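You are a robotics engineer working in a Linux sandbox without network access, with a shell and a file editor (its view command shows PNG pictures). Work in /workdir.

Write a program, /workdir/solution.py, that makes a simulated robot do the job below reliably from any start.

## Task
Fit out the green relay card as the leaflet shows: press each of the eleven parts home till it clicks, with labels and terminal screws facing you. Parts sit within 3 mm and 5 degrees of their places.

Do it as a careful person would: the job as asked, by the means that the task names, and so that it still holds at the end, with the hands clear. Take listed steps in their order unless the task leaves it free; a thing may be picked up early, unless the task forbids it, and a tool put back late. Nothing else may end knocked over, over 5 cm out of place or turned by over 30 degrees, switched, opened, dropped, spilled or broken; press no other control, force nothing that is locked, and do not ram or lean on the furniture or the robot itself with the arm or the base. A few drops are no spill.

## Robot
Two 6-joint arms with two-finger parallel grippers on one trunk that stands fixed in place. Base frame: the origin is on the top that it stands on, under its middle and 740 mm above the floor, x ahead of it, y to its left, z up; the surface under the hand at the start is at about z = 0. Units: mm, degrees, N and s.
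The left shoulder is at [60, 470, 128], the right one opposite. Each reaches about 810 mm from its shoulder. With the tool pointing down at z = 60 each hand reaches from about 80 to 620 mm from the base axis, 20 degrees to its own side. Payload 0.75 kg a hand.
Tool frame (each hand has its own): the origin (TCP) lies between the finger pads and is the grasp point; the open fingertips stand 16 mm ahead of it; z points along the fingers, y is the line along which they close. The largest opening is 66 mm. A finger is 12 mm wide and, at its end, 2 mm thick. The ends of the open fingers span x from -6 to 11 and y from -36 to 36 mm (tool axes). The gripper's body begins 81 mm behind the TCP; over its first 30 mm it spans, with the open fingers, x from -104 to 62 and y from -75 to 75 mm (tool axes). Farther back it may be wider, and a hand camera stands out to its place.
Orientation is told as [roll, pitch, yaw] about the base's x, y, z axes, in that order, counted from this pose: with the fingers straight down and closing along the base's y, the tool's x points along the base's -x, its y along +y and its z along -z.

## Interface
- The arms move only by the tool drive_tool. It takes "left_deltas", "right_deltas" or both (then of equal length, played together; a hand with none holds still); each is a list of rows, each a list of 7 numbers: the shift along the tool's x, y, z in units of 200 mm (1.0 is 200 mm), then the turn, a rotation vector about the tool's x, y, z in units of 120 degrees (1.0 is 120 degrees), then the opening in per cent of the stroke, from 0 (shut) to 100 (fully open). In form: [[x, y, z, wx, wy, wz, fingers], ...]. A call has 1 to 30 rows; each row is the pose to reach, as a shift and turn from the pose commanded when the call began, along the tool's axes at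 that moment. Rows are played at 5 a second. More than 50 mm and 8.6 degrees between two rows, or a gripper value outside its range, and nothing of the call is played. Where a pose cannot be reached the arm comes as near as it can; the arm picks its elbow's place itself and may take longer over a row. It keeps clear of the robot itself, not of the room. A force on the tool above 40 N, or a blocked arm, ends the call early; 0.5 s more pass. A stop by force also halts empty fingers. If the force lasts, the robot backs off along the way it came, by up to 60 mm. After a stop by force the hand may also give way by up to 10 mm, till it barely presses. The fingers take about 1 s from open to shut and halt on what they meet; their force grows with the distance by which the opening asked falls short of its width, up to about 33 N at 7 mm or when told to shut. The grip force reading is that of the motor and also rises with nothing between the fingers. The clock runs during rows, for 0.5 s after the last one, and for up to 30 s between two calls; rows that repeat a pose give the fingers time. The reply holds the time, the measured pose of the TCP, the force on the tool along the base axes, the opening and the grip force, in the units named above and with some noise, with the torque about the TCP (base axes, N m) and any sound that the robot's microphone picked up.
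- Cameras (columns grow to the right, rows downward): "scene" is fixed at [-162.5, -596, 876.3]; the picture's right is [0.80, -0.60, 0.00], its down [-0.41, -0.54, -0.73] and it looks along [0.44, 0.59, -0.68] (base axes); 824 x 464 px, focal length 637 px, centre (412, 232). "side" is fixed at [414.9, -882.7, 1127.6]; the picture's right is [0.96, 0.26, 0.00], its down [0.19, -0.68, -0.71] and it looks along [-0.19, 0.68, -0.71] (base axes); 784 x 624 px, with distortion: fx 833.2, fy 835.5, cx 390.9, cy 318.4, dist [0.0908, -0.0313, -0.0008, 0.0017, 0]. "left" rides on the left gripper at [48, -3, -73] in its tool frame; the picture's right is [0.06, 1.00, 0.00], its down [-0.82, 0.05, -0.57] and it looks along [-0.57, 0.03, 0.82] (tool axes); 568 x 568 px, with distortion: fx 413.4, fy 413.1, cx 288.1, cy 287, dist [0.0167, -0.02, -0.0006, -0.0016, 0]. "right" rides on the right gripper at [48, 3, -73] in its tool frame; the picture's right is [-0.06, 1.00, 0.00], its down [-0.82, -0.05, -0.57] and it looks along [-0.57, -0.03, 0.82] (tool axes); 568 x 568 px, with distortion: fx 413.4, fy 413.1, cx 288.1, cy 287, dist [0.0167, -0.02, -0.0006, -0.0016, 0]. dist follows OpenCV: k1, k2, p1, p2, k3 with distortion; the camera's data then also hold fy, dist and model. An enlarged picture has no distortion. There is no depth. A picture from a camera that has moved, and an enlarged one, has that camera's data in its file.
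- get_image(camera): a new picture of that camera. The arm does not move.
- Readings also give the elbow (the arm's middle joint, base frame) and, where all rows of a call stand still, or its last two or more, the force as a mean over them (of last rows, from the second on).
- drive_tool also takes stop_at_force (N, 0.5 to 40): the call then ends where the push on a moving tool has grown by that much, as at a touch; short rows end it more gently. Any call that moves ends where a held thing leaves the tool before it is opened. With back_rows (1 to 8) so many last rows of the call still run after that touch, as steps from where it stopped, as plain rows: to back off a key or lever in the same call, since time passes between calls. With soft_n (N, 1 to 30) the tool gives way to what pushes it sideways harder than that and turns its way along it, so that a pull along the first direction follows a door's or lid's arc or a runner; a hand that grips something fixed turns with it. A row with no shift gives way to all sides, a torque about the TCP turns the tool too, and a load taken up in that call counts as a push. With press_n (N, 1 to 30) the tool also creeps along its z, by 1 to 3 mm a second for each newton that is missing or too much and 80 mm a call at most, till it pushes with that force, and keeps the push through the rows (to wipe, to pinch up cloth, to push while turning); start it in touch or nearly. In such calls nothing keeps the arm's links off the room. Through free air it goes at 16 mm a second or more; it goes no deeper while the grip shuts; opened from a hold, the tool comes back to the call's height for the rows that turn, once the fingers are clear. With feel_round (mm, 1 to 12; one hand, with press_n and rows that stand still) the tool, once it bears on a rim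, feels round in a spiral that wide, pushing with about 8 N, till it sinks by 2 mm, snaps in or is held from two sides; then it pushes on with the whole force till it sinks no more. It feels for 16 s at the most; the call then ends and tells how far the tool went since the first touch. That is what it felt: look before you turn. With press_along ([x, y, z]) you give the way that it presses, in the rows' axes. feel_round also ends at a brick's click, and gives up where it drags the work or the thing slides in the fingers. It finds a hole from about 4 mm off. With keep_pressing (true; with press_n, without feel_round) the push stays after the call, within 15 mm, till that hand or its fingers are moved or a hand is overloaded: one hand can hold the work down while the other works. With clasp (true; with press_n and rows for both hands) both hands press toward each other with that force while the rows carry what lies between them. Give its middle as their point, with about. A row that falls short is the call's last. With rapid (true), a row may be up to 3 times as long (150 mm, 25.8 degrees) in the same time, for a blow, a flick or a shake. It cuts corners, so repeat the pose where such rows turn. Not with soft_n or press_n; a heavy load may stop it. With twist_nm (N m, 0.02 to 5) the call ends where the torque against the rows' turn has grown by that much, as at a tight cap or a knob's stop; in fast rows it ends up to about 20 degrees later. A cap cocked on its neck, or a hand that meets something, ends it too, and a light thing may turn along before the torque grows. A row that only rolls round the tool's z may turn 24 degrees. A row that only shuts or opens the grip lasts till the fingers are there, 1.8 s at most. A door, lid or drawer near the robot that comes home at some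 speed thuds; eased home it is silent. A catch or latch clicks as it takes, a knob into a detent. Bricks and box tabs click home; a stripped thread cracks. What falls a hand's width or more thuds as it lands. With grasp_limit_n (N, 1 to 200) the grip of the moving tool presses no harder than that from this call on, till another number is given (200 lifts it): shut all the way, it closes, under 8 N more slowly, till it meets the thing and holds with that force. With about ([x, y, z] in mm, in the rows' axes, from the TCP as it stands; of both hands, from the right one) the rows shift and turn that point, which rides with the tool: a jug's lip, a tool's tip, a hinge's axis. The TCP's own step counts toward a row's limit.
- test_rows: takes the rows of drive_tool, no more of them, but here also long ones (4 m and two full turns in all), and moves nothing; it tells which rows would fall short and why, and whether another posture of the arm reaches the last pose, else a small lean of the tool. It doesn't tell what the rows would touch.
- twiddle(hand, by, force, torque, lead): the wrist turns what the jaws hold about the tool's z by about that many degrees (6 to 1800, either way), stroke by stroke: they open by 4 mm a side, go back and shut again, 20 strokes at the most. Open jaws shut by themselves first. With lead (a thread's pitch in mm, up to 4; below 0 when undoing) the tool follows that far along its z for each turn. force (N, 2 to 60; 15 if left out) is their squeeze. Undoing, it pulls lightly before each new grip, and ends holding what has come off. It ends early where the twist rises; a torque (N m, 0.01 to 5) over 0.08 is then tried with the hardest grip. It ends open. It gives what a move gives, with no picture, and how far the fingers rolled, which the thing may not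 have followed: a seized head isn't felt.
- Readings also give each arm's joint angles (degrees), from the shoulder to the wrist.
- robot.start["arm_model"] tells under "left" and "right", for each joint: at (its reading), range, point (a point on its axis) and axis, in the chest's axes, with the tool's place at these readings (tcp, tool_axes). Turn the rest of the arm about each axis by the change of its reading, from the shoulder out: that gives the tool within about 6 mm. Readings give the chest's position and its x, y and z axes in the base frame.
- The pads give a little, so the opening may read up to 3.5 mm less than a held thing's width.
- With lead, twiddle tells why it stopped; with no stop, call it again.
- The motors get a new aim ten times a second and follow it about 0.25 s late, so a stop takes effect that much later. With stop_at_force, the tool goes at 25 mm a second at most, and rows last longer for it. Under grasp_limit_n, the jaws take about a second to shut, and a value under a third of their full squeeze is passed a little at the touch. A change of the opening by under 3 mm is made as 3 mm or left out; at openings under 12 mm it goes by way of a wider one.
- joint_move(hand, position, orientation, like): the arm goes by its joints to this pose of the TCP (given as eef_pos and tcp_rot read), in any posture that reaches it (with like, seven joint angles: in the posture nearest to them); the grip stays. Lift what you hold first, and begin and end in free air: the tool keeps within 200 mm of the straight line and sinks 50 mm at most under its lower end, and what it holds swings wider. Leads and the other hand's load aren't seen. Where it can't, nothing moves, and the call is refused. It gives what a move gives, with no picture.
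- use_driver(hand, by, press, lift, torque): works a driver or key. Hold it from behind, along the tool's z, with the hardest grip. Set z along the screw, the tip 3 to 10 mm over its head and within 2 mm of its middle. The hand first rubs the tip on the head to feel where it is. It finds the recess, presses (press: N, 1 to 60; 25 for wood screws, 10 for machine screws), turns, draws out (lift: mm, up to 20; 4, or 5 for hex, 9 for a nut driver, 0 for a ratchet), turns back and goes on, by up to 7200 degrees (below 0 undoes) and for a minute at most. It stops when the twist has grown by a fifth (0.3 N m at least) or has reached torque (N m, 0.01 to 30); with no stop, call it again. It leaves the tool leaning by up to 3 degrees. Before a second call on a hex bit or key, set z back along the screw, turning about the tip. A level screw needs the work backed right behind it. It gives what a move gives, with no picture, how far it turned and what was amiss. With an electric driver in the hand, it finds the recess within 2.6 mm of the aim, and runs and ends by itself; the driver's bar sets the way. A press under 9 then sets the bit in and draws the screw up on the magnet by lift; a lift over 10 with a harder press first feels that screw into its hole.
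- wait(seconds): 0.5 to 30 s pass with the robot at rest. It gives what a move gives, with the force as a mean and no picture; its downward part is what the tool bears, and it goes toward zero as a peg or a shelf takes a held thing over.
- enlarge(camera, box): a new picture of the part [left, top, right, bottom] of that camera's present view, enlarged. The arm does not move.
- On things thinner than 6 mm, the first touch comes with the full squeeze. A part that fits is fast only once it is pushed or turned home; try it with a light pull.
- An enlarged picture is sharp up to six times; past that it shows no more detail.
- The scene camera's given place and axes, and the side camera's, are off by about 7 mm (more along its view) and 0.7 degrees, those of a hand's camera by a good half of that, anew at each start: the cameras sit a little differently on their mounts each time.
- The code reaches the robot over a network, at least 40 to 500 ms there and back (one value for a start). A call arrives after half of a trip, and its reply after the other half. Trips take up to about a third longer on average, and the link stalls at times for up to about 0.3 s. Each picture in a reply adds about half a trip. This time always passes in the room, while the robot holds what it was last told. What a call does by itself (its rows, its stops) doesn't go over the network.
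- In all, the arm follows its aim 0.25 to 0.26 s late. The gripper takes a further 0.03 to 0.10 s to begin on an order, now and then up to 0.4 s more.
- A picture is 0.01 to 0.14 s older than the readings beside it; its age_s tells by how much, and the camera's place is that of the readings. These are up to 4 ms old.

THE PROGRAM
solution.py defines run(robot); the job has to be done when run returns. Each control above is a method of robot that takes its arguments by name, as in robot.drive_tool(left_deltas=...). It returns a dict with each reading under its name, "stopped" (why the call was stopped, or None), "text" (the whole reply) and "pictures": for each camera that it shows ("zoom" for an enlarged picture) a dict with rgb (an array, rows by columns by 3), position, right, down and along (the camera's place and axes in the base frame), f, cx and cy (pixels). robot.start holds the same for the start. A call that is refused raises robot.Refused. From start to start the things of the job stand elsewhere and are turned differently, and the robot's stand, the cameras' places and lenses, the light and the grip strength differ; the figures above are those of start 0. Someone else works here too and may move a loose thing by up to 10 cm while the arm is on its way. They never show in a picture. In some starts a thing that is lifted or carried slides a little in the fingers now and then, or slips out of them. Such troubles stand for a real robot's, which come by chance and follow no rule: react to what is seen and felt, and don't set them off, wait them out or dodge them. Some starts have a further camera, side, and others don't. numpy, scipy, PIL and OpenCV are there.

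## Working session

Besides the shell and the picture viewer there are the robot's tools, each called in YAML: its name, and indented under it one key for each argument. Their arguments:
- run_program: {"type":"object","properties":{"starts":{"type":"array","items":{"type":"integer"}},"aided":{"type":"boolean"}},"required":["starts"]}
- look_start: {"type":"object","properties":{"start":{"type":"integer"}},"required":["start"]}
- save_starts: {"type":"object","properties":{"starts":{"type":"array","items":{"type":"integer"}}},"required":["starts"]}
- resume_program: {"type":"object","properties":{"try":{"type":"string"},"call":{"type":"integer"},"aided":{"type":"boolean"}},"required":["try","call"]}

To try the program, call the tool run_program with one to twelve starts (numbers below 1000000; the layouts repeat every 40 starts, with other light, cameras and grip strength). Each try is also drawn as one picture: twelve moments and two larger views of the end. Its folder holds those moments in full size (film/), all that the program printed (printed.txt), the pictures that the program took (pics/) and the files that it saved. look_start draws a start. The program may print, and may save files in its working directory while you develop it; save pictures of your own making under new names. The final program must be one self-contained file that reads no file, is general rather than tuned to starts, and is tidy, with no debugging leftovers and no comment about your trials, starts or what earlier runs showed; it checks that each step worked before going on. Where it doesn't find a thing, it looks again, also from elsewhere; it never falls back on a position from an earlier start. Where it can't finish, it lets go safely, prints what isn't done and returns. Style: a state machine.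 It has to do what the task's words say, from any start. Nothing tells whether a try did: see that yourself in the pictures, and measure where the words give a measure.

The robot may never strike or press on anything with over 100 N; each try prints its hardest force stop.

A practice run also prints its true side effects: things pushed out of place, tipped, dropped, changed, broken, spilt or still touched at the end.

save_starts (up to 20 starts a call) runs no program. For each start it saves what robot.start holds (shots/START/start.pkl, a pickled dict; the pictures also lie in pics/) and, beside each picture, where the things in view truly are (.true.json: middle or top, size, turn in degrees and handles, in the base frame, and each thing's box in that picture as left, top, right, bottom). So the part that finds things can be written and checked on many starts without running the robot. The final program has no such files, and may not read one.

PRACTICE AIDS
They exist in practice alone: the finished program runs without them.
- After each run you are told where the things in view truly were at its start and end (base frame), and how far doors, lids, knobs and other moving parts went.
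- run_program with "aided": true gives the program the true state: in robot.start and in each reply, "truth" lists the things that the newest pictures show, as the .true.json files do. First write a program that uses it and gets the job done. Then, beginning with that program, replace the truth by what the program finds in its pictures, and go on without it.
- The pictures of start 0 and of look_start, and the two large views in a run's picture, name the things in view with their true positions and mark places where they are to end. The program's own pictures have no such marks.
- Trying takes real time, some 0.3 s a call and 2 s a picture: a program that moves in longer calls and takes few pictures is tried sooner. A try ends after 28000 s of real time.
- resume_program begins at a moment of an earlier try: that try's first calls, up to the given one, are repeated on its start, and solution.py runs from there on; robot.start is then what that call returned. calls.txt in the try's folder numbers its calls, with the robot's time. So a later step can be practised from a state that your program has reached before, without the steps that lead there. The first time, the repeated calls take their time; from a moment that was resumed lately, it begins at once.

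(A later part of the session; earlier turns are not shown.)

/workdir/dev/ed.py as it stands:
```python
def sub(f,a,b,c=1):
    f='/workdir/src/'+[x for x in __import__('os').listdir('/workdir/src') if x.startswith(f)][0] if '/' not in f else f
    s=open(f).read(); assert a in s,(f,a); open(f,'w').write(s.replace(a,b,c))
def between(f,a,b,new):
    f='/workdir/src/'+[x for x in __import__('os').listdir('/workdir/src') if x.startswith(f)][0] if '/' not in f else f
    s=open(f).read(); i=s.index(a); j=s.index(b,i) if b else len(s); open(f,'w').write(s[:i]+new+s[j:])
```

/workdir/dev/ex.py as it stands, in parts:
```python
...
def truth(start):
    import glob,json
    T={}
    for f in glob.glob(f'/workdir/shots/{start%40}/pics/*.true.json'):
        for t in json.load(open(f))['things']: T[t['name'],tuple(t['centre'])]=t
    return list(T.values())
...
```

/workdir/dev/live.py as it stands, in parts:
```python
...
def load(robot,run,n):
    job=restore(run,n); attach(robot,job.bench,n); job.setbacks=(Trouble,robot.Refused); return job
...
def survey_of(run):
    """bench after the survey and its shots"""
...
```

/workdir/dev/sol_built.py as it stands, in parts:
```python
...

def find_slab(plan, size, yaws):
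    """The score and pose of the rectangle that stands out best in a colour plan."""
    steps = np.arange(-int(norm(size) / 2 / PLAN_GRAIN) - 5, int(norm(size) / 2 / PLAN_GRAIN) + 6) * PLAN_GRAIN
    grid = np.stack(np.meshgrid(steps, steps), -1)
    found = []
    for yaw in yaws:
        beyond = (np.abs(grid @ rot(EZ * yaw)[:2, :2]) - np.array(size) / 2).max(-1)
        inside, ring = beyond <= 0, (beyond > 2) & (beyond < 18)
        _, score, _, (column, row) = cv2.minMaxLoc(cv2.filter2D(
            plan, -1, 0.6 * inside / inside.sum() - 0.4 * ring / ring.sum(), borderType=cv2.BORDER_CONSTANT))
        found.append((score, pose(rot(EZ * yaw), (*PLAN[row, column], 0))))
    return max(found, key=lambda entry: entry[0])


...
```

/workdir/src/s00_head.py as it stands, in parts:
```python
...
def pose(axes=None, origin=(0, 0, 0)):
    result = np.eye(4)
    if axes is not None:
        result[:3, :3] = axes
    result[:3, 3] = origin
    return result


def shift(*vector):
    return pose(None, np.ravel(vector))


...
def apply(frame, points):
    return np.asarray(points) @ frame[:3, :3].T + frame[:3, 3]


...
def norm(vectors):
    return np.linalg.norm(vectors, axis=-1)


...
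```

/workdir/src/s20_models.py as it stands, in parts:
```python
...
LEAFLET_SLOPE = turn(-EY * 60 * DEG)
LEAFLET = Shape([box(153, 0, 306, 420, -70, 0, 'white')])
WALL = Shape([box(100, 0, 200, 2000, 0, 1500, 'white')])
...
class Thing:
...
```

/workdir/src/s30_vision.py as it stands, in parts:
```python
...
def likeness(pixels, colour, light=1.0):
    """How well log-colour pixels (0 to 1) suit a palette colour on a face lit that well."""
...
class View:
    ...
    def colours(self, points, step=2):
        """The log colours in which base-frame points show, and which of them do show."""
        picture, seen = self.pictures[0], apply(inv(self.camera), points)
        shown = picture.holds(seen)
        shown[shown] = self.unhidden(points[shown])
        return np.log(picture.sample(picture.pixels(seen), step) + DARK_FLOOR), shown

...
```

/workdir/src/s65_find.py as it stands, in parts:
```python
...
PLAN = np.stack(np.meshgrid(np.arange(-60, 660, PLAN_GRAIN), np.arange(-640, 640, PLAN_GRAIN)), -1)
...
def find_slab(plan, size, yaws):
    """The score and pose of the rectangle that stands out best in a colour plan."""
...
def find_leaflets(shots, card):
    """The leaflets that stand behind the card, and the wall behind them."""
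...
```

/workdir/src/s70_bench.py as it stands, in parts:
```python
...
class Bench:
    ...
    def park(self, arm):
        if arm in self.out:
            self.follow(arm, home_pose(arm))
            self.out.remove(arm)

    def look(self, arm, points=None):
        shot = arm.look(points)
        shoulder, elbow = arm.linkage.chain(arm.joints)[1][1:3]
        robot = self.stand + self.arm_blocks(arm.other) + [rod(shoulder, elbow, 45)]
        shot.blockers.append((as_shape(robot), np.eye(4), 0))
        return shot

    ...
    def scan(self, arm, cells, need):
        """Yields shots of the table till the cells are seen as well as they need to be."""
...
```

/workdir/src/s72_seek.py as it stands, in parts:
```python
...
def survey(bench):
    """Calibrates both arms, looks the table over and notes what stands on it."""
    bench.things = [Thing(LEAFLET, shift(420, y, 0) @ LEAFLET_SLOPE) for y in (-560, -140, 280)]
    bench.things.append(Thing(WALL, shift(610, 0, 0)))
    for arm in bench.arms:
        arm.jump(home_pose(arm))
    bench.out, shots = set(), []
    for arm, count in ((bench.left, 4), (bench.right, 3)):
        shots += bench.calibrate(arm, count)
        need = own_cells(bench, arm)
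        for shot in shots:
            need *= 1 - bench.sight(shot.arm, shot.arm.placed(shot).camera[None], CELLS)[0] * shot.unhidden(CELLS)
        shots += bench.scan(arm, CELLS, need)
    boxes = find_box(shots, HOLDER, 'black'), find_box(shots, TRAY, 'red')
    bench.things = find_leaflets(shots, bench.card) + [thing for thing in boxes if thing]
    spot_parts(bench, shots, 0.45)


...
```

```bash
cd /workdir/dev; cat > t_lf2.py <<'E'
from live import *
devlog.ON[0]=False
P=PLAN[:,95:] if PLAN.shape[0]==320 else np.stack(np.meshgrid(np.arange(-60, 660, 4.), np.arange(-640, 640, 4.)), -1)[:,95:]
def foot(pixels):
    behind, before = np.roll(pixels, -2, 1), np.roll(pixels, 2, 1)
    return np.clip((behind - before).mean(-1) / 0.25, 0, 1) * likeness(behind, COLOUR['white']) 
def foot2(pixels):
    behind = np.roll(pixels, -2, 1); before=np.max([np.roll(pixels, k, 1).mean(-1) for k in (2,4,6)],0)
    return np.clip((behind.mean(-1) - before) / 0.25, 0, 1) * likeness(behind, COLOUR['white']) 
def line(plan):
    steps=np.arange(-54,55)*4.; grid=np.stack(np.meshgrid(steps[44:65],steps),-1); found=[]
    for yaw in np.arange(-6,7)*DEG:
        inside=(np.abs(grid@rot(EZ*yaw)[:2,:2])<=(4,210)).all(-1)
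        _,score,_,(c,r)=cv2.minMaxLoc(cv2.filter2D(plan,-1,inside/inside.sum(),borderType=cv2.BORDER_CONSTANT))
        found.append((score,P[r,c],yaw))
    return max(found,key=lambda e:e[0])
ims=[]
for f in sorted(glob.glob('cache/lf_*')):
    card,out=pickle.load(open(f,'rb')); n=int(f.split('start')[1][:-4])
    tot=np.zeros(P.shape[:2],np.float32); cnt=tot.copy()
    for px,valid,eye in out:
        px=px.astype(np.float32); px[~valid|(norm(np.dstack([P,np.full(P.shape[:2],3)])-eye)>600)]=np.nan
        m=foot2(px); tot+=np.nan_to_num(2*m-1); cnt+=np.isfinite(m)
    plan=tot/np.maximum(cnt,1); ims.append(((plan+1)*127).astype(np.uint8))
    behind=P[...,0]-card[0,3]; plan=np.where((behind>100)&(behind<270),plan,-1).astype(np.float32)
    T=truth(n); tr=[t for t in T if 'tray' in t['name']][0]['centre']
    T=[np.array(t['centre'][:2]) for t in T if t['name']=='leaflet']+[np.array([tr[0]+261,tr[1]-195])]
    s=''
    for k in range(3):
        sc,p,yaw=line(plan); plan[np.abs(P[...,1]-p[1])<230]=-1
        s+=f' | {sc:.2f} {p} {yaw/DEG:.0f} e{min((p+[92,0]-t for t in T),key=norm)}'
    print(n,s)
cv2.imwrite('/workdir/v/a.png',np.vstack([np.hstack(ims[:17]),np.hstack(ims[17:34])]))
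E
python t_lf2.py
```

```text
56  | 0.75 [452.  88.] -1 e[-3. -5.] | 0.29 [ 432. -568.] -2 e[-17.  -8.] | -0.05 [ 656. -640.] -6 e[207. -80.]
59  | 0.80 [436. 140.] 2 e[ 2. -6.] | 0.44 [ 452. -568.] 2 e[ 3. -8.] | -0.05 [ 656. -640.] -6 e[207. -80.]
70  | 0.90 [448.  76.] 2 e[-6.  2.] | 0.20 [ 460. -560.] 3 e[11.  0.] | -0.05 [ 656. -640.] -6 e[207. -80.]
74  | 0.80 [444. 116.] 1 e[-5.  4.] | 0.18 [ 432. -568.] -2 e[-17.  -8.] | -0.05 [ 656. -640.] -6 e[207. -80.]
121  | 0.76 [440.  72.] -1 e[-9.  2.] | 0.19 [ 432. -564.] -2 e[-17.  -4.] | -0.05 [ 656. -640.] -6 e[207. -80.]
123  | 0.96 [456.  64.] -1 e[-4.  2.] | 0.17 [ 460. -564.] 5 e[11. -4.] | -0.05 [ 656. -640.] -6 e[207. -80.]
125  | 0.88 [480. 152.] -1 e[-9. -1.] | 0.26 [ 484. -512.] -2 e[-15.  -2.] | -0.05 [ 656. -640.] -6 e[ 157. -130.]
128  | 0.89 [488.  96.] -3 e[-4. -3.] | 0.30 [ 508. -516.] 4 e[ 9. -6.] | -0.05 [ 656. -640.] -6 e[ 157. -130.]
129  | 0.62 [508.  96.] -1 e[1. 0.] | 0.36 [ 488. -572.] -1 e[-11. -12.] | -0.05 [ 656. -640.] -6 e[157. -80.]
133  | 0.88 [448.  72.] -3 e[-1.  4.] | 0.19 [ 452. -564.] 0 e[ 3. -4.] | -0.05 [ 656. -640.] -6 e[207. -80.]
135  | 0.88 [444.  72.] -1 e[-5.  2.] | 0.23 [ 448. -564.] 2 e[-1. -4.] | -0.05 [ 656. -640.] -6 e[207. -80.]
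138  | 0.67 [448.  52.] -1 e[-6.  3.] | 0.32 [ 436. -564.] -2 e[-13.  -4.] | -0.05 [ 656. -640.] -6 e[207. -80.]
142  | 0.86 [428.  64.] 1 e[-6.  1.] | 0.41 [ 452. -564.] 2 e[ 3. -4.] | -0.05 [ 656. -640.] -6 e[207. -80.]
159  | 0.98 [508.  28.] -1 e[  9. 538.] | 0.32 [ 496. -512.] 0 e[-3. -2.] | -0.05 [ 656. -640.] -6 e[ 157. -130.]
162  | 0.95 [504. 104.] -2 e[  5. 614.] | 0.33 [ 500. -516.] 3 e[ 1. -6.] | -0.05 [ 656. -640.] -6 e[ 157. -130.]
167  | 0.83 [448. 108.] 1 e[-8. -1.] | 0.20 [ 432. -564.] -2 e[-17.  -4.] | -0.05 [ 656. -640.] -6 e[207. -80.]
177  | 0.69 [456.  96.] 1 e[-5.  8.] | 0.36 [ 464. -560.] 2 e[15.  0.] | -0.05 [ 656. -640.] -6 e[207. -80.]
181  | 0.86 [420. 152.] -3 e[-6. 10.] | 0.20 [ 440. -556.] -2 e[-9.  4.] | -0.05 [ 656. -640.] -6 e[207. -80.]
200  | 0.73 [444.  48.] -1 e[ -5. 608.] | 0.18 [ 456. -560.] 5 e[7. 0.] | -0.05 [ 656. -640.] -6 e[207. -80.]
204  | 0.95 [488. 116.] -1 e[-11.  -4.] | 0.53 [ 488. -512.] -1 e[-11.  -2.] | -0.05 [ 656. -640.] -6 e[ 157. -130.]
206  | 0.59 [440.  48.] 2 e[-4. -3.] | 0.22 [ 436. -564.] -2 e[-13.  -4.] | -0.05 [ 656. -640.] -6 e[207. -80.]
210  | 0.97 [496. 156.] 2 e[-5.  0.] | 0.36 [ 508. -508.] 3 e[9. 2.] | -0.05 [ 656. -640.] -6 e[ 157. -130.]
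211  | 0.73 [440.  64.] -1 e[-9. -6.] | 0.20 [ 432. -572.] -2 e[-17. -12.] | -0.05 [ 656. -640.] -6 e[207. -80.]
212  | 0.89 [444. 208.] 4 e[-4. -5.] | 0.38 [ 504. -508.] 3 e[5. 2.] | -0.05 [ 656. -640.] -6 e[ 157. -130.]
214  | 0.74 [452. 172.] -1 e[-4.  9.] | 0.23 [ 444. -508.] -1 e[-5.  2.] | -0.05 [ 656. -640.] -6 e[ 207. -130.]
220  | 0.77 [436.  60.] -1 e[-4.  2.] | 0.19 [ 440. -564.] -2 e[-9. -4.] | -0.05 [ 656. -640.] -6 e[207. -80.]
224  | 0.79 [440.  68.] -2 e[-9. -2.] | 0.09 [ 448. -568.] 5 e[-1. -8.] | -0.05 [ 656. -640.] -6 e[207. -80.]
227  | 0.80 [448.  96.] 3 e[  4. -13.] | 0.21 [ 460. -568.] 3 e[11. -8.] | -0.05 [ 656. -640.] -6 e[207. -80.]
231  | 0.95 [492.  84.] 2 e[-3. -9.] | 0.19 [ 484. -568.] -2 e[-15.  -8.] | -0.05 [ 656. -640.] -6 e[157. -80.]
232  | 0.96 [436. 180.] -3 e[-5. -3.] | 0.45 [ 444. -568.] 2 e[-5. -8.] | -0.05 [ 656. -640.] -6 e[207. -80.]
233  | 0.95 [504. 196.] -1 e[-3.  0.] | 0.43 [ 484. -468.] -3 e[-15.  -8.] | -0.05 [ 656. -640.] -6 e[ 157. -180.]
235  | 0.81 [444. 116.] 3 e[-1.  3.] | 0.20 [ 444. -564.] -2 e[-5. -4.] | -0.05 [ 656. -640.] -6 e[207. -80.]
236  | 0.92 [436. 172.] -1 e[-3.  4.] | 0.20 [ 464. -560.] 5 e[15.  0.] | -0.05 [ 656. -640.] -6 e[207. -80.]
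238  | 0.80 [484.  88.] -1 e[-3.  5.] | 0.22 [ 488. -560.] -2 e[-11.   0.] | -0.05 [ 656. -640.] -6 e[157. -80.]
```

View /workdir/v/a.png

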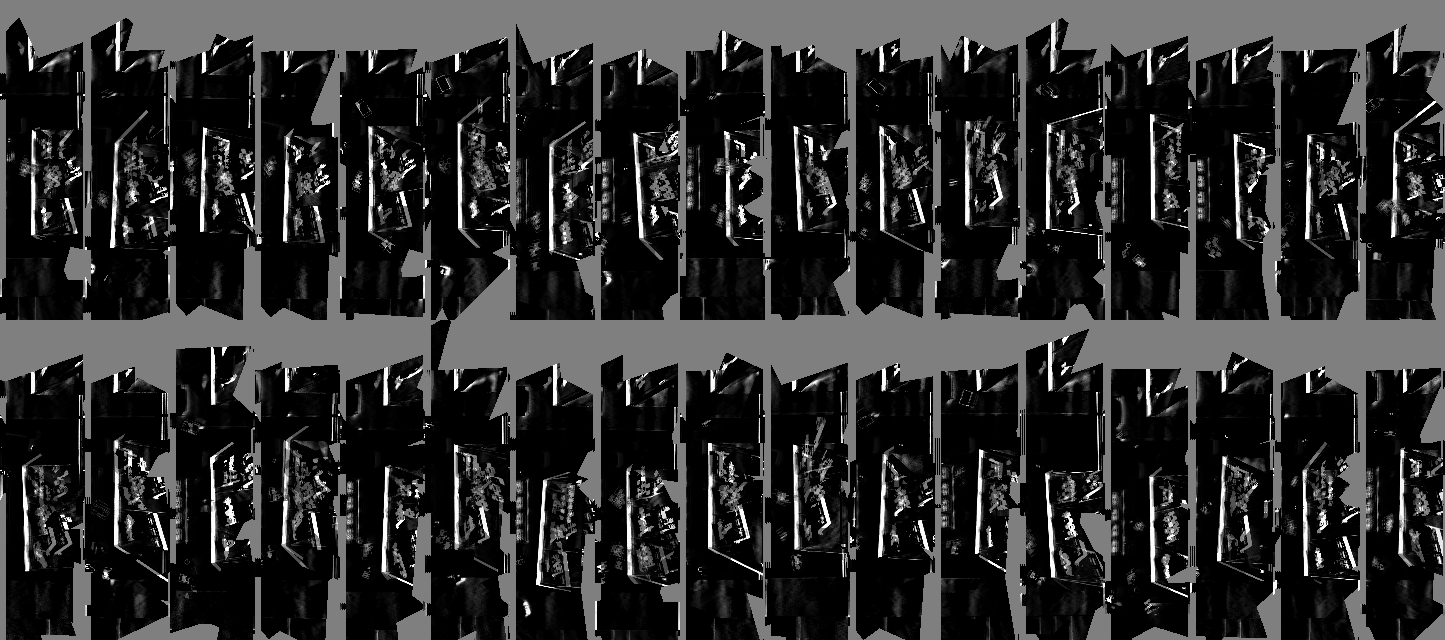

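```bash
cd /workdir/dev; cat > _e.py <<'E'
from ed import *
between('s65','def colour_plan','def find_slab','''def table_plan(shots, height, measure):
    """A plan of the table at a height: where a measure of its log colours holds (up to 1) or not (down to -1)."""
    points = np.dstack([PLAN, np.full(PLAN.shape[:2], height)])
    total, count = np.zeros((2, *PLAN.shape[:2]), np.float32)
    for shot in shots:
        pixels, shown = shot.colours(points)
        pixels[~shown | (norm(points - shot.camera[:3, 3]) > 600)] = np.nan
        values = 2 * measure(pixels) - 1
        total += np.nan_to_num(values)
        count += np.isfinite(values)
    return total / np.maximum(count, 1)


def colour_plan(shots, colour, height):
    return table_plan(shots, height, partial(likeness, colour=COLOUR[colour]))


def paper_edge(pixels):
    """How clearly (0 to 1) white paper begins behind each cell of a plan."""
    behind = np.roll(pixels, -2, 1)
    before = np.max([np.roll(pixels.mean(-1), cells, 1) for cells in (2, 4, 6)], 0)
    return np.clip((behind.mean(-1) - before) / 0.25, 0, 1) * likeness(behind, COLOUR['white'])


''')
between('s65','def find_leaflets',None,'''def find_leaflets(shots, card):
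    """The leaflets that stand behind the card, going by their lower edges, and the wall behind them."""
    behind = PLAN[..., 0] - card[0, 3]
    plan = table_plan(shots, 3, paper_edge) * (behind > 100) * (behind < 270)
    things = []
    while len(things) < 2:
        score, foot = find_slab(plan, (16, 420), np.arange(-6, 7) * DEG)
        DEV('leaflet', score, foot)
        if things and score < 0.03:
            break
        things.append(Thing(LEAFLET, foot @ LEAFLET_SLOPE))
        plan = np.where(np.abs(PLAN[..., 1] - foot[1, 3]) > 250, plan, np.minimum(plan, 0))
    return things + [Thing(WALL, shift(things[0].frame[0, 3] + 185, 0, 0))]
''')
E
python _e.py; cat > t_lf3.py <<'E'
from live import *
devlog.ON[0]=False
import s65_find
for f in sorted(glob.glob('cache/lf_*'))[int(sys.argv[1])::2]:
    run=f[9:-4]; b,shots=survey_of(run); n=int(run.split('start')[1])
    T=truth(n); tr=[t for t in T if 'tray' in t['name']][0]['centre']
    T=[(np.array(t['centre'][:2]),t['yaw']) for t in T if t['name']=='leaflet']+[(np.array([tr[0]+261,tr[1]-195]),-90)]
    sc=[]; s65_find.DEV=lambda *a:sc.append(round(a[1],2))
    s=''
    for t in find_leaflets(shots,b.card)[:-1]:
        c,y=min(T,key=lambda e:norm(e[0]-t.frame[:2,3]-[92,0])); F=pose(rot(EZ*(y+90)*DEG),(*c,0))@shift(-92,0,0)
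        s+=' | '+' '.join(str((apply(t.frame,(0,e,0))-apply(F,(0,e,0)))[:2].round().astype(int)) for e in (-210,210))
    print(n,sc,s,flush=True)
E
(python t_lf3.py 0 > /tmp/a0 & python t_lf3.py 1 > /tmp/a1; wait; cat /tmp/a0 /tmp/a1)
```

```text
56 [0.68, 0.3]  | [-3 -3] [-3 -3] | [-3  1] [-3  1]
70 [0.75, 0.3]  | [2 4] [-6  4] | [2 4] [-6  4]
121 [0.66, 0.29]  | [-13   2] [-5  2] | [-13   2] [-5  2]
125 [0.73, 0.32]  | [-1 -1] [-9 -1] | [-9  7] [-1  7]
129 [0.6, 0.34]  | [-3 -4] [ 5 -4] | [ 1 -8] [-7 -8]
135 [0.73, 0.33]  | [-9  2] [-1  2] | [-5  6] [3 6]
142 [0.73, 0.36]  | [-2  3] [-2  3] | [ 7 -4] [-1 -4]
162 [0.78, 0.32]  | [  2 618] [ 16 618] | [  2 614] [ 16 614]
177 [0.6, 0.33]  | [-1  8] [-9  8] | [22 12] [ 8 12]
200 [0.68, 0.29]  | [ -1 616] [ -9 616] | [ -9 608] [ -1 608]
206 [0.58, 0.28]  | [0 7] [-8  7] | [0 7] [-8  7]
211 [0.72, 0.34]  | [-9 -2] [-1 -2] | [-9 -2] [-1 -2]
214 [0.66, 0.31]  | [-4  3] [-4  3] | [-4 -5] [-4 -5]
224 [0.68, 0.32]  | [-9 -2] [-1 -2] | [-9 -2] [-1 -2]
231 [0.78, 0.33]  | [-3 -4] [ 5 -4] | [-3 -4] [ 5 -4]
233 [0.83, 0.38]  | [ 1 -2] [ 1 -2] | [-18  12] [-4 12]
236 [0.78, 0.33]  | [1 2] [1 2] | [1 2] [1 2]
59 [0.73, 0.4]  | [ 2 -3] [ 2 -3] | [ 7 -4] [-1 -4]
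74 [0.73, 0.3]  | [-1  6] [-9  6] | [-1  6] [-9  6]
123 [0.77, 0.31]  | [-8  2] [0 2] | [-8 -2] [ 0 -2]
128 [0.81, 0.33]  | [0 0] [0 0] | [0 0] [0 0]
133 [0.73, 0.32]  | [-5 -3] [ 3 -3] | [-5  1] [3 1]
138 [0.65, 0.3]  | [-2  3] [-10   3] | [-10   3] [-2  3]
159 [0.83, 0.33]  | [  5 534] [ 13 534] | [  5 534] [ 13 534]
167 [0.74, 0.32]  | [-4 -3] [-4 -3] | [-4 -3] [-4 -3]
181 [0.74, 0.31]  | [-6  7] [-6  7] | [-6  3] [-6  3]
204 [0.75, 0.49]  | [-15  -4] [-7 -4] | [-15  -2] [-7 -2]
210 [0.86, 0.35]  | [-1  3] [-1  3] | [-1  3] [-1  3]
212 [0.79, 0.35]  | [-4  5] [-4  5] | [-7  2] [1 2]
220 [0.68, 0.31]  | [4 2] [-4  2] | [-4  2] [4 2]
227 [0.74, 0.32]  | [4 0] [4 0] | [ 0 -8] [ 8 -8]
232 [0.77, 0.41]  | [-5 -2] [ 3 -2] | [-17  -8] [-9 -8]
235 [0.66, 0.3]  | [3 4] [3 4] | [-1  8] [-1  8]
238 [0.72, 0.32]  | [-3  7] [-3  7] | [-3 11] [-3 11]
```

```bash
cd /workdir/dev; cat > _e.py <<'E'
from ed import *
sub('s65','''def find_slab(plan, size, yaws):
    """The score and pose of the rectangle that stands out best in a colour plan."""''','''def find_slab(plan, size, yaws, surround=0.4):
    """The score and pose of the rectangle that stands out best in a plan; its surround counts with that share."""''')
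sub('s65','''        _, score, _, (column, row) = cv2.minMaxLoc(cv2.filter2D(
            plan, -1, 0.6 * inside / inside.sum() - 0.4 * ring / ring.sum(), borderType=cv2.BORDER_CONSTANT))
''','''        weights = (1 - surround) * inside / inside.sum() - surround * ring / ring.sum()
        _, score, _, (column, row) = cv2.minMaxLoc(cv2.filter2D(plan, -1, weights, borderType=cv2.BORDER_CONSTANT))
''')
between('s65','def find_leaflets',None,'''def find_leaflets(shots, card):
    """The leaflets that stand behind the card, going by their lower edges, and the wall behind them."""
    plan, behind = table_plan(shots, 3, paper_edge), PLAN[..., 0] - card[0, 3]
    plan[(behind < 100) | (behind > 270)] = -1
    things = []
    while len(things) < 2:
        score, foot = find_slab(plan, (16, 420), np.arange(-6, 7) * DEG, 0)
        DEV('leaflet', score, foot)
        if things and score < 0.02:
            break
        things.append(Thing(LEAFLET, foot @ LEAFLET_SLOPE))
        plan[np.abs(PLAN[..., 1] - foot[1, 3]) < 230] = -1
    return things + [Thing(WALL, shift(things[0].frame[0, 3] + 185, 0, 0))]
''')
E
python _e.py; (python t_lf3.py 0 > /tmp/a0 & python t_lf3.py 1 > /tmp/a1; wait; cat /tmp/a0 /tmp/a1); python t_x.py | head -1
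```

```text
56 [0.56, 0.23]  | [-3 -3] [-3 -3] | [-28  -8] [-6 -8]
70 [0.64, 0.18]  | [2 4] [-6  4] | [-8  0] [6 0]
121 [0.54, 0.15]  | [-13   2] [-5  2] | [-28  -8] [-6 -8]
125 [0.66, 0.22]  | [-1 -5] [-9 -5] | [-15  -2] [-7 -2]
129 [0.47, 0.34]  | [-3  0] [5 0] | [-11 -12] [ -3 -12]
135 [0.64, 0.19]  | [-9  2] [-1  2] | [-24  -8] [-2 -8]
142 [0.61, 0.36]  | [-2  3] [-2  3] | [-5 -8] [ 3 -8]
162 [0.71, 0.31]  | [  2 618] [ 16 618] | [-11  -6] [-3 -6]
177 [0.45, 0.32]  | [-1  8] [-9  8] | [22  4] [8 4]
200 [0.58, 0.17]  | [ -1 616] [ -9 616] | [-20  -4] [-6 -4]
206 [0.42, 0.18]  | [0 7] [-8  7] | [-16  -8] [-2 -8]
211 [0.61, 0.16]  | [-9 -2] [-1 -2] | [-20 -12] [ -6 -12]
214 [0.54, 0.2]  | [-4  3] [-4  3] | [-5 -2] [ 3 -2]
224 [0.55, 0.08]  | [-13  -2] [-5 -2] | [-44 -11] [-14 -13]
231 [0.69, 0.16]  | [-3 -8] [ 5 -8] | [-26  -8] [-4 -8]
233 [0.79, 0.36]  | [ 1 -2] [ 1 -2] | [-15  -8] [-7 -8]
236 [0.7, 0.19]  | [1 2] [1 2] | [-12   0] [2 0]
59 [0.62, 0.41]  | [ 2 -3] [ 2 -3] | [-5 -8] [ 3 -8]
74 [0.63, 0.16]  | [-1  2] [-9  2] | [-20  -8] [-6 -8]
123 [0.7, 0.16]  | [-8  2] [0 2] | [-16  -8] [-2 -8]
128 [0.77, 0.26]  | [0 0] [0 0] | [-7 -6] [ 1 -6]
133 [0.62, 0.19]  | [-5  1] [3 1] | [-12  -4] [ 2 -4]
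138 [0.53, 0.28]  | [-2  3] [-10   3] | [-13  -4] [-5 -4]
159 [0.8, 0.32]  | [  5 534] [ 13 534] | [-11  -2] [-3 -2]
167 [0.63, 0.18]  | [-4 -3] [-4 -3] | [-20  -8] [-6 -8]
181 [0.63, 0.19]  | [-6  7] [-6  7] | [-12   0] [2 0]
204 [0.7, 0.47]  | [-15  -4] [-7 -4] | [-15  -2] [-7 -2]
210 [0.84, 0.32]  | [-1  3] [-1  3] | [-3 -2] [ 5 -2]
212 [0.73, 0.36]  | [-4  5] [-4  5] | [-7  2] [1 2]
220 [0.58, 0.14]  | [4 2] [-4  2] | [-20  -8] [ 2 -8]
227 [0.63, 0.19]  | [4 0] [4 0] | [-8 -8] [ 6 -8]
232 [0.67, 0.43]  | [-5  2] [3 2] | [-17  -8] [-9 -8]
235 [0.52, 0.17]  | [-1  8] [-1  8] | [-8 -4] [ 6 -4]
238 [0.63, 0.18]  | [-3  7] [-3  7] | [-14  -4] [ 0 -4]
56 [[-2, -5], [-13, 90]] 5; 59 [[2, -4], [-5, 91]] 5; 70 [[-6, 4], [43, 1]] 5; 74 [[-5, 6], [-5, 98]] 5; 121 [[-8, 2], [-5, 2]] 5; 123 [[-4, -2], [63, 1]] 5; 125 [[-8, -1], [57, 100]] 5; 128 [[-4, -7], [-2, -2]] 5; 129 [[1, -5], [-6, 92]] 5; 133 [[-1, 0], [0, 0]] 5; 135 [[-4, -2], [-4, 0]] 5; 138 [[-10, 3], [-8, 8]] 5; 142 [[-6, 1], [3, 1]] 5; 159 [[10, 534], [-2, -6]] 5; 162 [[5, 608], [-6, -2]] 5; 167 [[-4, -5], [-5, 1]] 5; 177 [[-4, 8], [11, 13]] 5; 181 [[-6, 12], [59, 171]] 5; 200 [[-8, 612], [-8, 0]] 5; 204 [[-11, -5], [-10, 2]] 5; 206 [[-4, 3], [67, 2]] 5; 210 [[-5, 2], [2, 98]] 5; 211 [[-8, -6], [-13, -1]] 5; 212 [[-4, -4], [1, 102]] 5; 214 [[-4, 8], [60, 102]] 5; 220 [[-4, 2], [27, 22]] 5; 224 [[-9, -7], [-1, 14]] 5; 227 [[4, -7], [59, 91]] 5; 231 [[-3, -7], [-6, -4]] 5; 232 [[-5, -20], [-13, 95]] 5; 233 [[-3, -1], [-7, 90]] 5; 235 [[-1, 7], [7, 105]] 5; 236 [[-2, 0], [71, 278]] 5; 238 [[-2, 1], [-2, 8]] 5; 
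```

```bash
cd /workdir/dev; cat > _e.py <<'E'
from ed import *
sub('s72','''    bench.out, shots = set(), []
''','''    bench.out, shots, table_ends = set(), [], []
''')
sub('s72','''        shots += bench.scan(arm, CELLS, need)
''','''        shots += bench.scan(arm, CELLS, need)
        bench.park(arm)
        table_ends.append(bench.look(arm))
''')
sub('s72','find_leaflets(shots, bench.card)','find_leaflets(shots + table_ends, bench.card)')
sub('s20','box(153, 0, 306, 420, -70','box(153, 0, 306, 430, -70')
E
python _e.py; cat stub.py; cat tr.sh; cd ..; cat src/s90_main.py
```

```text
import sys; sys.path.insert(0,'/workdir/dev')
import live
def run(robot): live.go(robot)
#!/bin/bash
# context before each trouble: run, lines before
for d in /workdir/runs/$1*; do echo "=== $d"; grep -v -E "snap [0-9]+ |== (CHOOSE|SEARCH|ENTER|PRESS |RELEASE|VERIFY|RECOVER|SET_DOWN|BACK|INSP|PICK|CARRY)|lifted|register q=0.00" $d/log.txt | sed -E 's/^ *[0-9]+ //; s/stopped=None//; s/trim=\[[^]]*\] //; s/support=[0-9.]+//; s/terminal block/t/; s/the hand was stopped//' | grep -B${2:-5} -A${3:-0} -E "TROUBLE|Traceback" | cut -c1-135; done
from s85_room import *


# ---------------------------------------------------------------- the job

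MOST_PICKS, MOST_MISSES, MOST_MISHAPS = 12, 5, 10


class State(Enum):
    SURVEY = auto()
    CHOOSE = auto()
    SEARCH = auto()
    INSPECT = auto()
    PICK = auto()
    MAKE_ROOM = auto()
    SET_DOWN = auto()
    CARRY = auto()
    ENTER = auto()
    PRESS = auto()
    BACK_OUT = auto()
    RELEASE = auto()
    VERIFY = auto()
    PRESS_AGAIN = auto()
    RECOVER = auto()
    FINISH = auto()
    DONE = auto()


class Job:
    """The state machine.  Each state is the method of its name, which gives the next state."""

    def __init__(self, robot):
        self.bench, self.setbacks = Bench(robot), (Trouble, robot.Refused)
        self.state = State.SURVEY
        self.waiting = 2 * self.bench.parts  # what is given up gets a second turn at the end
        self.part = self.seat = self.last_seen = self.arm = self.move = self.load = self.slide = None
        self.picks = self.searches = self.misses = self.presses = self.mishaps = 0
        self.failures = []

    def step(self):
        DEV('==', self.state.name, self.part and self.part.kind.name)
        try:
            self.state = getattr(self, self.state.name.lower())()
        except self.setbacks as setback:
            print(f'{self.part.kind.name if self.part else "work place"}: {setback}')
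            DEV('TROUBLE', setback)
            self.mishaps += 1
            self.state = State.RECOVER

    def survey(self):
        survey(self.bench)
        return State.CHOOSE

    def choose(self):
        if not self.waiting:
            return State.FINISH
        self.part = self.waiting.pop(0)
        covered = [part for part in self.bench.parts if part.kind.name in self.part.kind.covers]
        if self.part.home or not all(part.home for part in covered):
            return State.CHOOSE
        self.seat, self.last_seen = self.bench.card @ shift(self.part.seat), self.bench.card[:3, 3]
        self.failures, self.picks, self.searches, self.mishaps = [], 0, 0, 0
        return State.SEARCH

    def search(self):
        if self.part.frame is None:
            self.searches += 1
            search(self.bench, self.part, self.last_seen, self.searches - 1)
        return State.INSPECT

    def inspect(self):
        place = self.part.middle
        if not self.searches:
            self.last_seen = place
        if not inspect(self.bench, self.part):
            self.bench.refuted.append((self.part.kind, place))
            self.part.frame = None
            raise Trouble('it is not where it was thought to be')
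        self.searches = 0
        if is_in(self.part.kind, seat_error(self.part.kind, self.part.frame, self.seat)) and self.presses < 3:
            return State.PRESS_AGAIN
        return State.PICK if self.picks < MOST_PICKS else State.CHOOSE

    def pick(self):
        self.picks, self.presses = self.picks + 1, 0
        self.move = Planner(self.bench, self.part, self.seat, self.failures).next_move()
        self.slide = plan_slide(self.bench, self.part) if self.move is None or self.mishaps > 3 else None
        if self.slide:
            return State.MAKE_ROOM
        if self.move is None:
            raise Trouble('the fingers have no room to take it')
        DEV('move', self.move.arm.side, self.move.cost, self.move.seats, self.move.grasp, self.move.opening, self.move.target)
        self.arm = self.move.arm
        self.failures.append((self.arm, self.part.frame @ self.move.grasp))
        self.load = pick(self.bench, self.part, self.move)
        self.part.frame = None
        return State.CARRY if self.move.seats else State.SET_DOWN

    def make_room(self):
        slide(self.bench, *self.slide)
        return State.INSPECT

    def bring_over_target(self, height, beside=0):
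        self.bench.go(self.arm, shift(height * EZ + beside) @ self.move.target @ inv(self.load.frame), self.load)

    def set_down(self):
        self.bring_over_target(18)
        check_load(self.bench, self.move, self.part.kind, self.load)
        set_down(self.part, self.move, self.load)
        self.load = None
        return State.INSPECT

    def carry(self):
        self.bring_over_target(self.part.kind.travel + 10, self.seat[:3, :3] @ self.part.kind.stage)
        self.misses = 0
        return State.ENTER

    def enter(self):
        aside = 1.3 * (self.misses > 1) * rot(EZ * 2.4 * self.misses)[0]
        align(self.bench, self.move, self.part.kind, self.load, aside)
        return State.PRESS if enter(self.move, self.part.kind, self.load) else State.BACK_OUT

    def press(self):
        kind = self.part.kind
        bear_down(self.arm, apply(self.load.frame, kind.crown), kind.force)
        error = seat_error(kind, self.arm.tool @ self.load.frame, self.seat)
        DEV('pressed', has_clicked(self.arm), error)
        stands = kind.force > 10 and is_in(kind, error) and error[2] < 3.5
        return State.RELEASE if has_clicked(self.arm) or stands else State.BACK_OUT

    def back_out(self):
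        self.misses += 1
        back_out(self.move, self.part.kind, self.load)
        if has_clicked(self.arm):
            return State.RELEASE
        if self.misses == MOST_MISSES:
            raise Trouble('it does not go into its socket')
        if any(self.part.kind.stage):
            above = shift(0, 0, 8) @ self.arm.tool
            self.arm.move(above, shift(self.seat[:3, :3] @ self.part.kind.stage) @ above)
        return State.ENTER

    def release(self):
        self.part.frame = self.seat if has_clicked(self.arm) else self.arm.tool @ self.load.frame
        self.load = None
        let_go(self.arm, self.move.hold.width + 6)
        return State.VERIFY

    def verify(self):
        error = measure_seat(self.bench, self.arm, self.part, self.seat)
        if has_clicked(self.arm) and (error is None or norm(error[:3]) < 5):
            self.part.frame, self.part.home = self.seat, True
            return State.CHOOSE
        return State.INSPECT

    def press_again(self):
        self.presses += 1
        self.arm = press_by_fingertips(self.bench, self.part)
        return State.VERIFY

    def recover(self):
        """Lays down what is still held, and frees the hand."""
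        if self.mishaps > MOST_MISHAPS + 3:
            return State.FINISH
        if self.load and has_clicked(self.arm):
            return State.RELEASE
        if self.load and self.arm.opening == 0 and self.arm.gap > 1:
            self.move.target = resting_place(self.bench, self.arm, self.part.kind, self.load)
            self.bring_over_target(25)
            set_down(self.part, self.move, self.load)
        elif self.load:
            self.last_seen = self.arm.tool[:3, 3]
        self.load = None
        if self.part is None:
            return State.SURVEY if self.mishaps < 3 else State.FINISH
        return State.SEARCH if self.mishaps < MOST_MISHAPS else State.CHOOSE

    def finish(self):
        for arm in self.bench.arms:
            try:
                self.bench.park(arm)
            except self.setbacks as setback:
                print(f'The {arm.side} hand is not back at its place: {setback}')
        missing = [part.kind.name for part in self.bench.parts if not part.home]
        print('Not fitted: ' + ', '.join(missing) if missing else 'All eleven parts are home.')
        return State.DONE


def run(robot):
    job = Job(robot)
    while job.state is not State.DONE:
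        job.step()
```

run_program:
  starts: [276,264,278,271,267,243]

```text
start 276: the program ran to its end; ended at 816 s after 505 calls; force stops 0; side effects: none; picture: runs/041_start276/film.png
truly, at the start (base frame, mm): plug-in relay middle [368.0, 169.0, 21.0], turned -167.0 degrees; plug-in relay middle [106.0, 228.0, 21.0], turned -119.0 degrees; plug-in relay middle [136.0, 326.0, 21.0], turned -9.0 degrees; timer module middle [247.0, 262.0, 24.0], turned -34.0 degrees; processor module middle [239.0, 345.0, 11.0], turned -126.0 degrees; orange terminal block middle [188.0, -70.0, 12.0], turned 86.0 degrees; green terminal block middle [340.0, -252.0, 8.0], turned 106.0 degrees; grey terminal block middle [391.0, 7.0, 12.0], turned -57.0 degrees; red fuse middle [398.0, 107.0, 3.0], turned 174.0 degrees; beige fuse middle [443.0, -156.0, 3.0], turned 61.0 degrees; fuse cover middle [141.0, -195.0, 16.0], turned -32.0 degrees; parts holder middle [310.0, -135.0, 7.0], turned -90.0 degrees; leaflet middle [531.0, 168.0, 133.0], turned -91.0 degrees; scrap tray middle [280.0, -365.0, 15.0], turned -90.0 degrees
truly, at the end (base frame, mm): plug-in relay middle [310.0, -17.0, 41.0], turned -90.0 degrees; plug-in relay middle [310.0, 99.0, 41.0], turned -90.0 degrees; plug-in relay middle [310.0, 157.0, 41.0], turned -90.0 degrees; timer module middle [310.0, 41.0, 44.0], turned -90.0 degrees; processor module middle [252.0, 15.0, 27.0], turned -90.0 degrees; orange terminal block middle [189.0, 155.0, 31.0], turned -90.0 degrees; green terminal block middle [189.0, 90.0, 31.0], turned -90.0 degrees; grey terminal block middle [189.0, 5.0, 31.0], turned -90.0 degrees; red fuse middle [252.0, 145.0, 32.0], turned -90.0 degrees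; beige fuse middle [252.0, 119.0, 31.0], turned 90.0 degrees; fuse cover middle [252.0, 132.0, 32.0], turned -90.0 degrees; clogged element middle [390.0, -440.0, 18.0], turned 90.0 degrees; scrap tray middle [280.0, -365.0, 15.0], turned -90.0 degrees; leaflet middle [541.0, -560.0, 133.0], turned -90.0 degrees; parts holder middle [310.0, -135.0, 7.0], turned -90.0 degrees; leaflet middle [531.0, 168.0, 133.0], turned -91.0 degrees
fuse cover: it is not where it was thought to be
All eleven parts are home.

start 264: the program ran to its end; ended at 1003 s after 568 calls; force stops 0; side effects: none; picture: runs/041_start264/film.png
truly, at the start (base frame, mm): plug-in relay middle [142.0, 159.0, 21.0], turned 84.0 degrees; plug-in relay middle [444.0, 332.0, 21.0], turned 169.0 degrees; plug-in relay middle [380.0, 74.0, 21.0], turned 16.0 degrees; timer module middle [271.0, 398.0, 24.0], turned -124.0 degrees; processor module middle [295.0, 277.0, 11.0], turned 144.0 degrees; orange terminal block middle [330.0, -202.0, 12.0], turned 82.0 degrees; green terminal block middle [228.0, -167.0, 8.0], turned -178.0 degrees; grey terminal block middle [389.0, 218.0, 12.0], turned 148.0 degrees; red fuse middle [301.0, -65.0, 3.0], turned -17.0 degrees; beige fuse middle [110.0, 110.0, 3.0], turned 179.0 degrees; fuse cover middle [264.0, -197.0, 16.0], turned 8.0 degrees; parts holder middle [277.0, -106.0, 7.0], turned -76.0 degrees; leaflet middle [541.0, 70.0, 133.0], turned -90.0 degrees; scrap tray middle [280.0, -365.0, 15.0], turned -90.0 degrees; clogged element middle [390.0, -440.0, 18.0], turned 90.0 degrees
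truly, at the end (base frame, mm): plug-in relay middle [310.0, 157.0, 41.0], turned -90.0 degrees; plug-in relay middle [310.0, -17.0, 41.0], turned -90.0 degrees; plug-in relay middle [310.0, 99.0, 41.0], turned -90.0 degrees; timer module middle [310.0, 41.0, 44.0], turned -90.0 degrees; processor module middle [252.0, 15.0, 27.0], turned -90.0 degrees; orange terminal block middle [189.0, 155.0, 31.0], turned -90.0 degrees; green terminal block middle [189.0, 90.0, 31.0], turned -90.0 degrees; grey terminal block middle [189.0, 5.0, 31.0], turned -90.0 degrees; red fuse middle [252.0, 145.0, 31.0], turned 90.0 degrees; beige fuse middle [252.0, 119.0, 31.0], turned -90.0 degrees; fuse cover middle [252.0, 132.0, 32.0], turned 90.0 degrees; clogged element middle [390.0, -440.0, 18.0], turned 90.0 degrees; scrap tray middle [280.0, -365.0, 15.0], turned -90.0 degrees; leaflet middle [541.0, -560.0, 133.0], turned -90.0 degrees; parts holder middle [265.0, -119.0, 7.0], turned -76.0 degrees
red fuse: the hand was stopped on its way: out of reach
All eleven parts are home.

start 278: the program ran to its end; ended at 651 s after 414 calls; force stops 0; side effects: none; picture: runs/041_start278/film.png
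truly, at the start (base frame, mm): plug-in relay middle [270.0, 238.0, 21.0], turned 148.0 degrees; plug-in relay middle [422.0, 152.0, 21.0], turned 149.0 degrees; plug-in relay middle [395.0, 336.0, 21.0], turned 21.0 degrees; timer module middle [312.0, 376.0, 24.0], turned -143.0 degrees; processor module middle [85.0, 180.0, 11.0], turned -174.0 degrees; orange terminal block middle [429.0, -26.0, 12.0], turned -106.0 degrees; green terminal block middle [184.0, -59.0, 8.0], turned -152.0 degrees; grey terminal block middle [436.0, -190.0, 12.0], turned 5.0 degrees; red fuse middle [381.0, -203.0, 3.0], turned -144.0 degrees; beige fuse middle [450.0, -277.0, 3.0], turned -93.0 degrees; fuse cover middle [215.0, -151.0, 16.0], turned -82.0 degrees; parts holder middle [360.0, -135.0, 7.0], turned -90.0 degrees; leaflet middle [579.0, 82.0, 133.0], turned -89.0 degrees; scrap tray middle [330.0, -365.0, 15.0], turned -90.0 degrees
truly, at the end (base frame, mm): plug-in relay middle [360.0, 99.0, 41.0], turned -90.0 degrees; plug-in relay middle [360.0, -17.0, 41.0], turned -90.0 degrees; plug-in relay middle [360.0, 157.0, 41.0], turned -90.0 degrees; timer module middle [360.0, 41.0, 44.0], turned -90.0 degrees; processor module middle [302.0, 15.0, 27.0], turned -90.0 degrees; orange terminal block middle [239.0, 155.0, 31.0], turned -90.0 degrees; green terminal block middle [239.0, 90.0, 31.0], turned -90.0 degrees; grey terminal block middle [239.0, 5.0, 31.0], turned -90.0 degrees; red fuse middle [302.0, 145.0, 32.0], turned -90.0 degrees; beige fuse middle [302.0, 119.0, 31.0], turned 90.0 degrees; fuse cover middle [302.0, 132.0, 32.0], turned -90.0 degrees; scrap tray middle [330.0, -365.0, 15.0], turned -90.0 degrees; clogged element middle [440.0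, -440.0, 18.0], turned 90.0 degrees; leaflet middle [591.0, -560.0, 133.0], turned -90.0 degrees; parts holder middle [360.0, -135.0, 7.0], turned -90.0 degrees
All eleven parts are home.

start 271: the program ran to its end; ended at 754 s after 482 calls; force stops 1, the hardest at 40 N; side effects: none; picture: runs/041_start271/film.png
truly, at the start (base frame, mm): plug-in relay middle [324.0, 264.0, 21.0], turned -119.0 degrees; plug-in relay middle [394.0, 247.0, 21.0], turned 9.0 degrees; plug-in relay middle [211.0, 226.0, 21.0], turned -115.0 degrees; timer module middle [189.0, 161.0, 24.0], turned -52.0 degrees; processor module middle [298.0, 400.0, 11.0], turned -81.0 degrees; orange terminal block middle [413.0, 12.0, 12.0], turned -81.0 degrees; green terminal block middle [423.0, 144.0, 8.0], turned -175.0 degrees; grey terminal block middle [412.0, -26.0, 12.0], turned 156.0 degrees; red fuse middle [350.0, -72.0, 3.0], turned -94.0 degrees; beige fuse middle [177.0, -156.0, 3.0], turned -94.0 degrees; fuse cover middle [450.0, -314.0, 16.0], turned 108.0 degrees; parts holder middle [360.0, -135.0, 7.0], turned -90.0 degrees; leaflet middle [587.0, 93.0, 133.0], turned -87.0 degrees; scrap tray middle [330.0, -365.0, 15.0], turned -90.0 degrees; clogged element middle [440.0, -440.0, 18.0], turned 90.0 degrees
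truly, at the end (base frame, mm): plug-in relay middle [360.0, -17.0, 41.0], turned -90.0 degrees; plug-in relay middle [360.0, 99.0, 41.0], turned -90.0 degrees; plug-in relay middle [360.0, 157.0, 41.0], turned -90.0 degrees; timer module middle [360.0, 41.0, 44.0], turned -90.0 degrees; processor module middle [302.0, 15.0, 27.0], turned -90.0 degrees; orange terminal block middle [239.0, 155.0, 31.0], turned -89.0 degrees; green terminal block middle [239.0, 90.0, 31.0], turned -90.0 degrees; grey terminal block middle [239.0, 5.0, 31.0], turned -90.0 degrees; beige fuse middle [302.0, 119.0, 31.0], turned 90.0 degrees; fuse cover middle [302.0, 132.0, 32.0], turned -90.0 degrees; scrap tray middle [330.0, -365.0, 15.0], turned -90.0 degrees; clogged element middle [440.0, -440.0, 18.0], turned 90.0 degrees; leaflet middle [591.0, -560.0, 133.0], turned -90.0 degrees; parts holder middle [360.0, -135.0, 7.0], turned -90.0 degrees
All eleven parts are home.

start 267: the program ran to its end; ended at 902 s after 494 calls; force stops 0; side effects: none; picture: runs/041_start267/film.png
truly, at the start (base frame, mm): plug-in relay middle [143.0, 168.0, 21.0], turned 107.0 degrees; plug-in relay middle [155.0, 315.0, 21.0], turned -165.0 degrees; plug-in relay middle [330.0, 236.0, 21.0], turned 41.0 degrees; timer module middle [80.0, 195.0, 24.0], turned 105.0 degrees; processor module middle [252.0, 345.0, 11.0], turned 36.0 degrees; orange terminal block middle [185.0, -71.0, 12.0], turned 153.0 degrees; green terminal block middle [142.0, -122.0, 8.0], turned 63.0 degrees; grey terminal block middle [90.0, 13.0, 12.0], turned -64.0 degrees; red fuse middle [360.0, -5.0, 3.0], turned 111.0 degrees; beige fuse middle [525.0, -143.0, 3.0], turned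 -77.0 degrees; fuse cover middle [370.0, -234.0, 16.0], turned 148.0 degrees; parts holder middle [310.0, -135.0, 7.0], turned -90.0 degrees; leaflet middle [536.0, 108.0, 133.0], turned -87.0 degrees; scrap tray middle [280.0, -365.0, 15.0], turned -90.0 degrees
truly, at the end (base frame, mm): plug-in relay middle [310.0, 99.0, 41.0], turned -90.0 degrees; plug-in relay middle [310.0, 157.0, 41.0], turned -90.0 degrees; plug-in relay middle [310.0, -17.0, 41.0], turned -90.0 degrees; timer module middle [310.0, 41.0, 44.0], turned -90.0 degrees; processor module middle [252.0, 15.0, 27.0], turned -90.0 degrees; orange terminal block middle [189.0, 155.0, 31.0], turned -90.0 degrees; green terminal block middle [189.0, 90.0, 31.0], turned -90.0 degrees; grey terminal block middle [189.0, 5.0, 31.0], turned -90.0 degrees; red fuse middle [252.0, 145.0, 31.0], turned -90.0 degrees; beige fuse middle [252.0, 119.0, 31.0], turned 90.0 degrees; fuse cover middle [252.0, 132.0, 32.0], turned -90.0 degrees; clogged element middle [390.0, -440.0, 18.0], turned 90.0 degrees; scrap tray middle [280.0, -365.0, 15.0], turned -90.0 degrees; leaflet middle [541.0, -560.0, 133.0], turned -90.0 degrees; parts holder middle [310.0, -135.0, 7.0], turned -90.0 degrees
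All eleven parts are home.

start 243: the program ran to its end; ended at 845 s after 501 calls; force stops 0; side effects: none; picture: runs/041_start243/film.png
truly, at the start (base frame, mm): plug-in relay middle [214.0, 320.0, 21.0], turned 154.0 degrees; plug-in relay middle [96.0, 327.0, 21.0], turned -58.0 degrees; plug-in relay middle [324.0, 365.0, 21.0], turned 114.0 degrees; timer module middle [390.0, 27.0, 24.0], turned -128.0 degrees; processor module middle [375.0, 441.0, 11.0], turned -170.0 degrees; orange terminal block middle [432.0, -195.0, 12.0], turned -7.0 degrees; green terminal block middle [117.0, -218.0, 8.0], turned -64.0 degrees; grey terminal block middle [532.0, -207.0, 12.0], turned 90.0 degrees; red fuse middle [318.0, -235.0, 3.0], turned 107.0 degrees; beige fuse middle [319.0, -96.0, 3.0], turned 150.0 degrees; fuse cover middle [391.0, -296.0, 16.0], turned -116.0 degrees; parts holder middle [274.0, -141.0, 7.0], turned -86.0 degrees; leaflet middle [552.0, 62.0, 133.0], turned -90.0 degrees; scrap tray middle [280.0, -365.0, 15.0], turned -90.0 degrees; clogged element middle [390.0, -440.0, 18.0], turned 90.0 degrees
truly, at the end (base frame, mm): plug-in relay middle [310.0, 99.0, 41.0], turned -90.0 degrees; plug-in relay middle [310.0, 157.0, 41.0], turned -90.0 degrees; plug-in relay middle [310.0, -17.0, 41.0], turned -90.0 degrees; timer module middle [310.0, 41.0, 44.0], turned -90.0 degrees; processor module middle [252.0, 15.0, 27.0], turned -90.0 degrees; orange terminal block middle [189.0, 155.0, 31.0], turned -90.0 degrees; green terminal block middle [189.0, 90.0, 31.0], turned -90.0 degrees; grey terminal block middle [189.0, 5.0, 31.0], turned -90.0 degrees; red fuse middle [252.0, 145.0, 31.0], turned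 90.0 degrees; beige fuse middle [252.0, 119.0, 31.0], turned 90.0 degrees; fuse cover middle [252.0, 132.0, 32.0], turned -90.0 degrees; clogged element middle [390.0, -440.0, 18.0], turned 90.0 degrees; scrap tray middle [280.0, -365.0, 15.0], turned -90.0 degrees; leaflet middle [541.0, -560.0, 133.0], turned -90.0 degrees; parts holder middle [274.0, -141.0, 7.0], turned -86.0 degrees
relay: the fingers did not get hold of it
relay: it is not where it was thought to be
All eleven parts are home.
```

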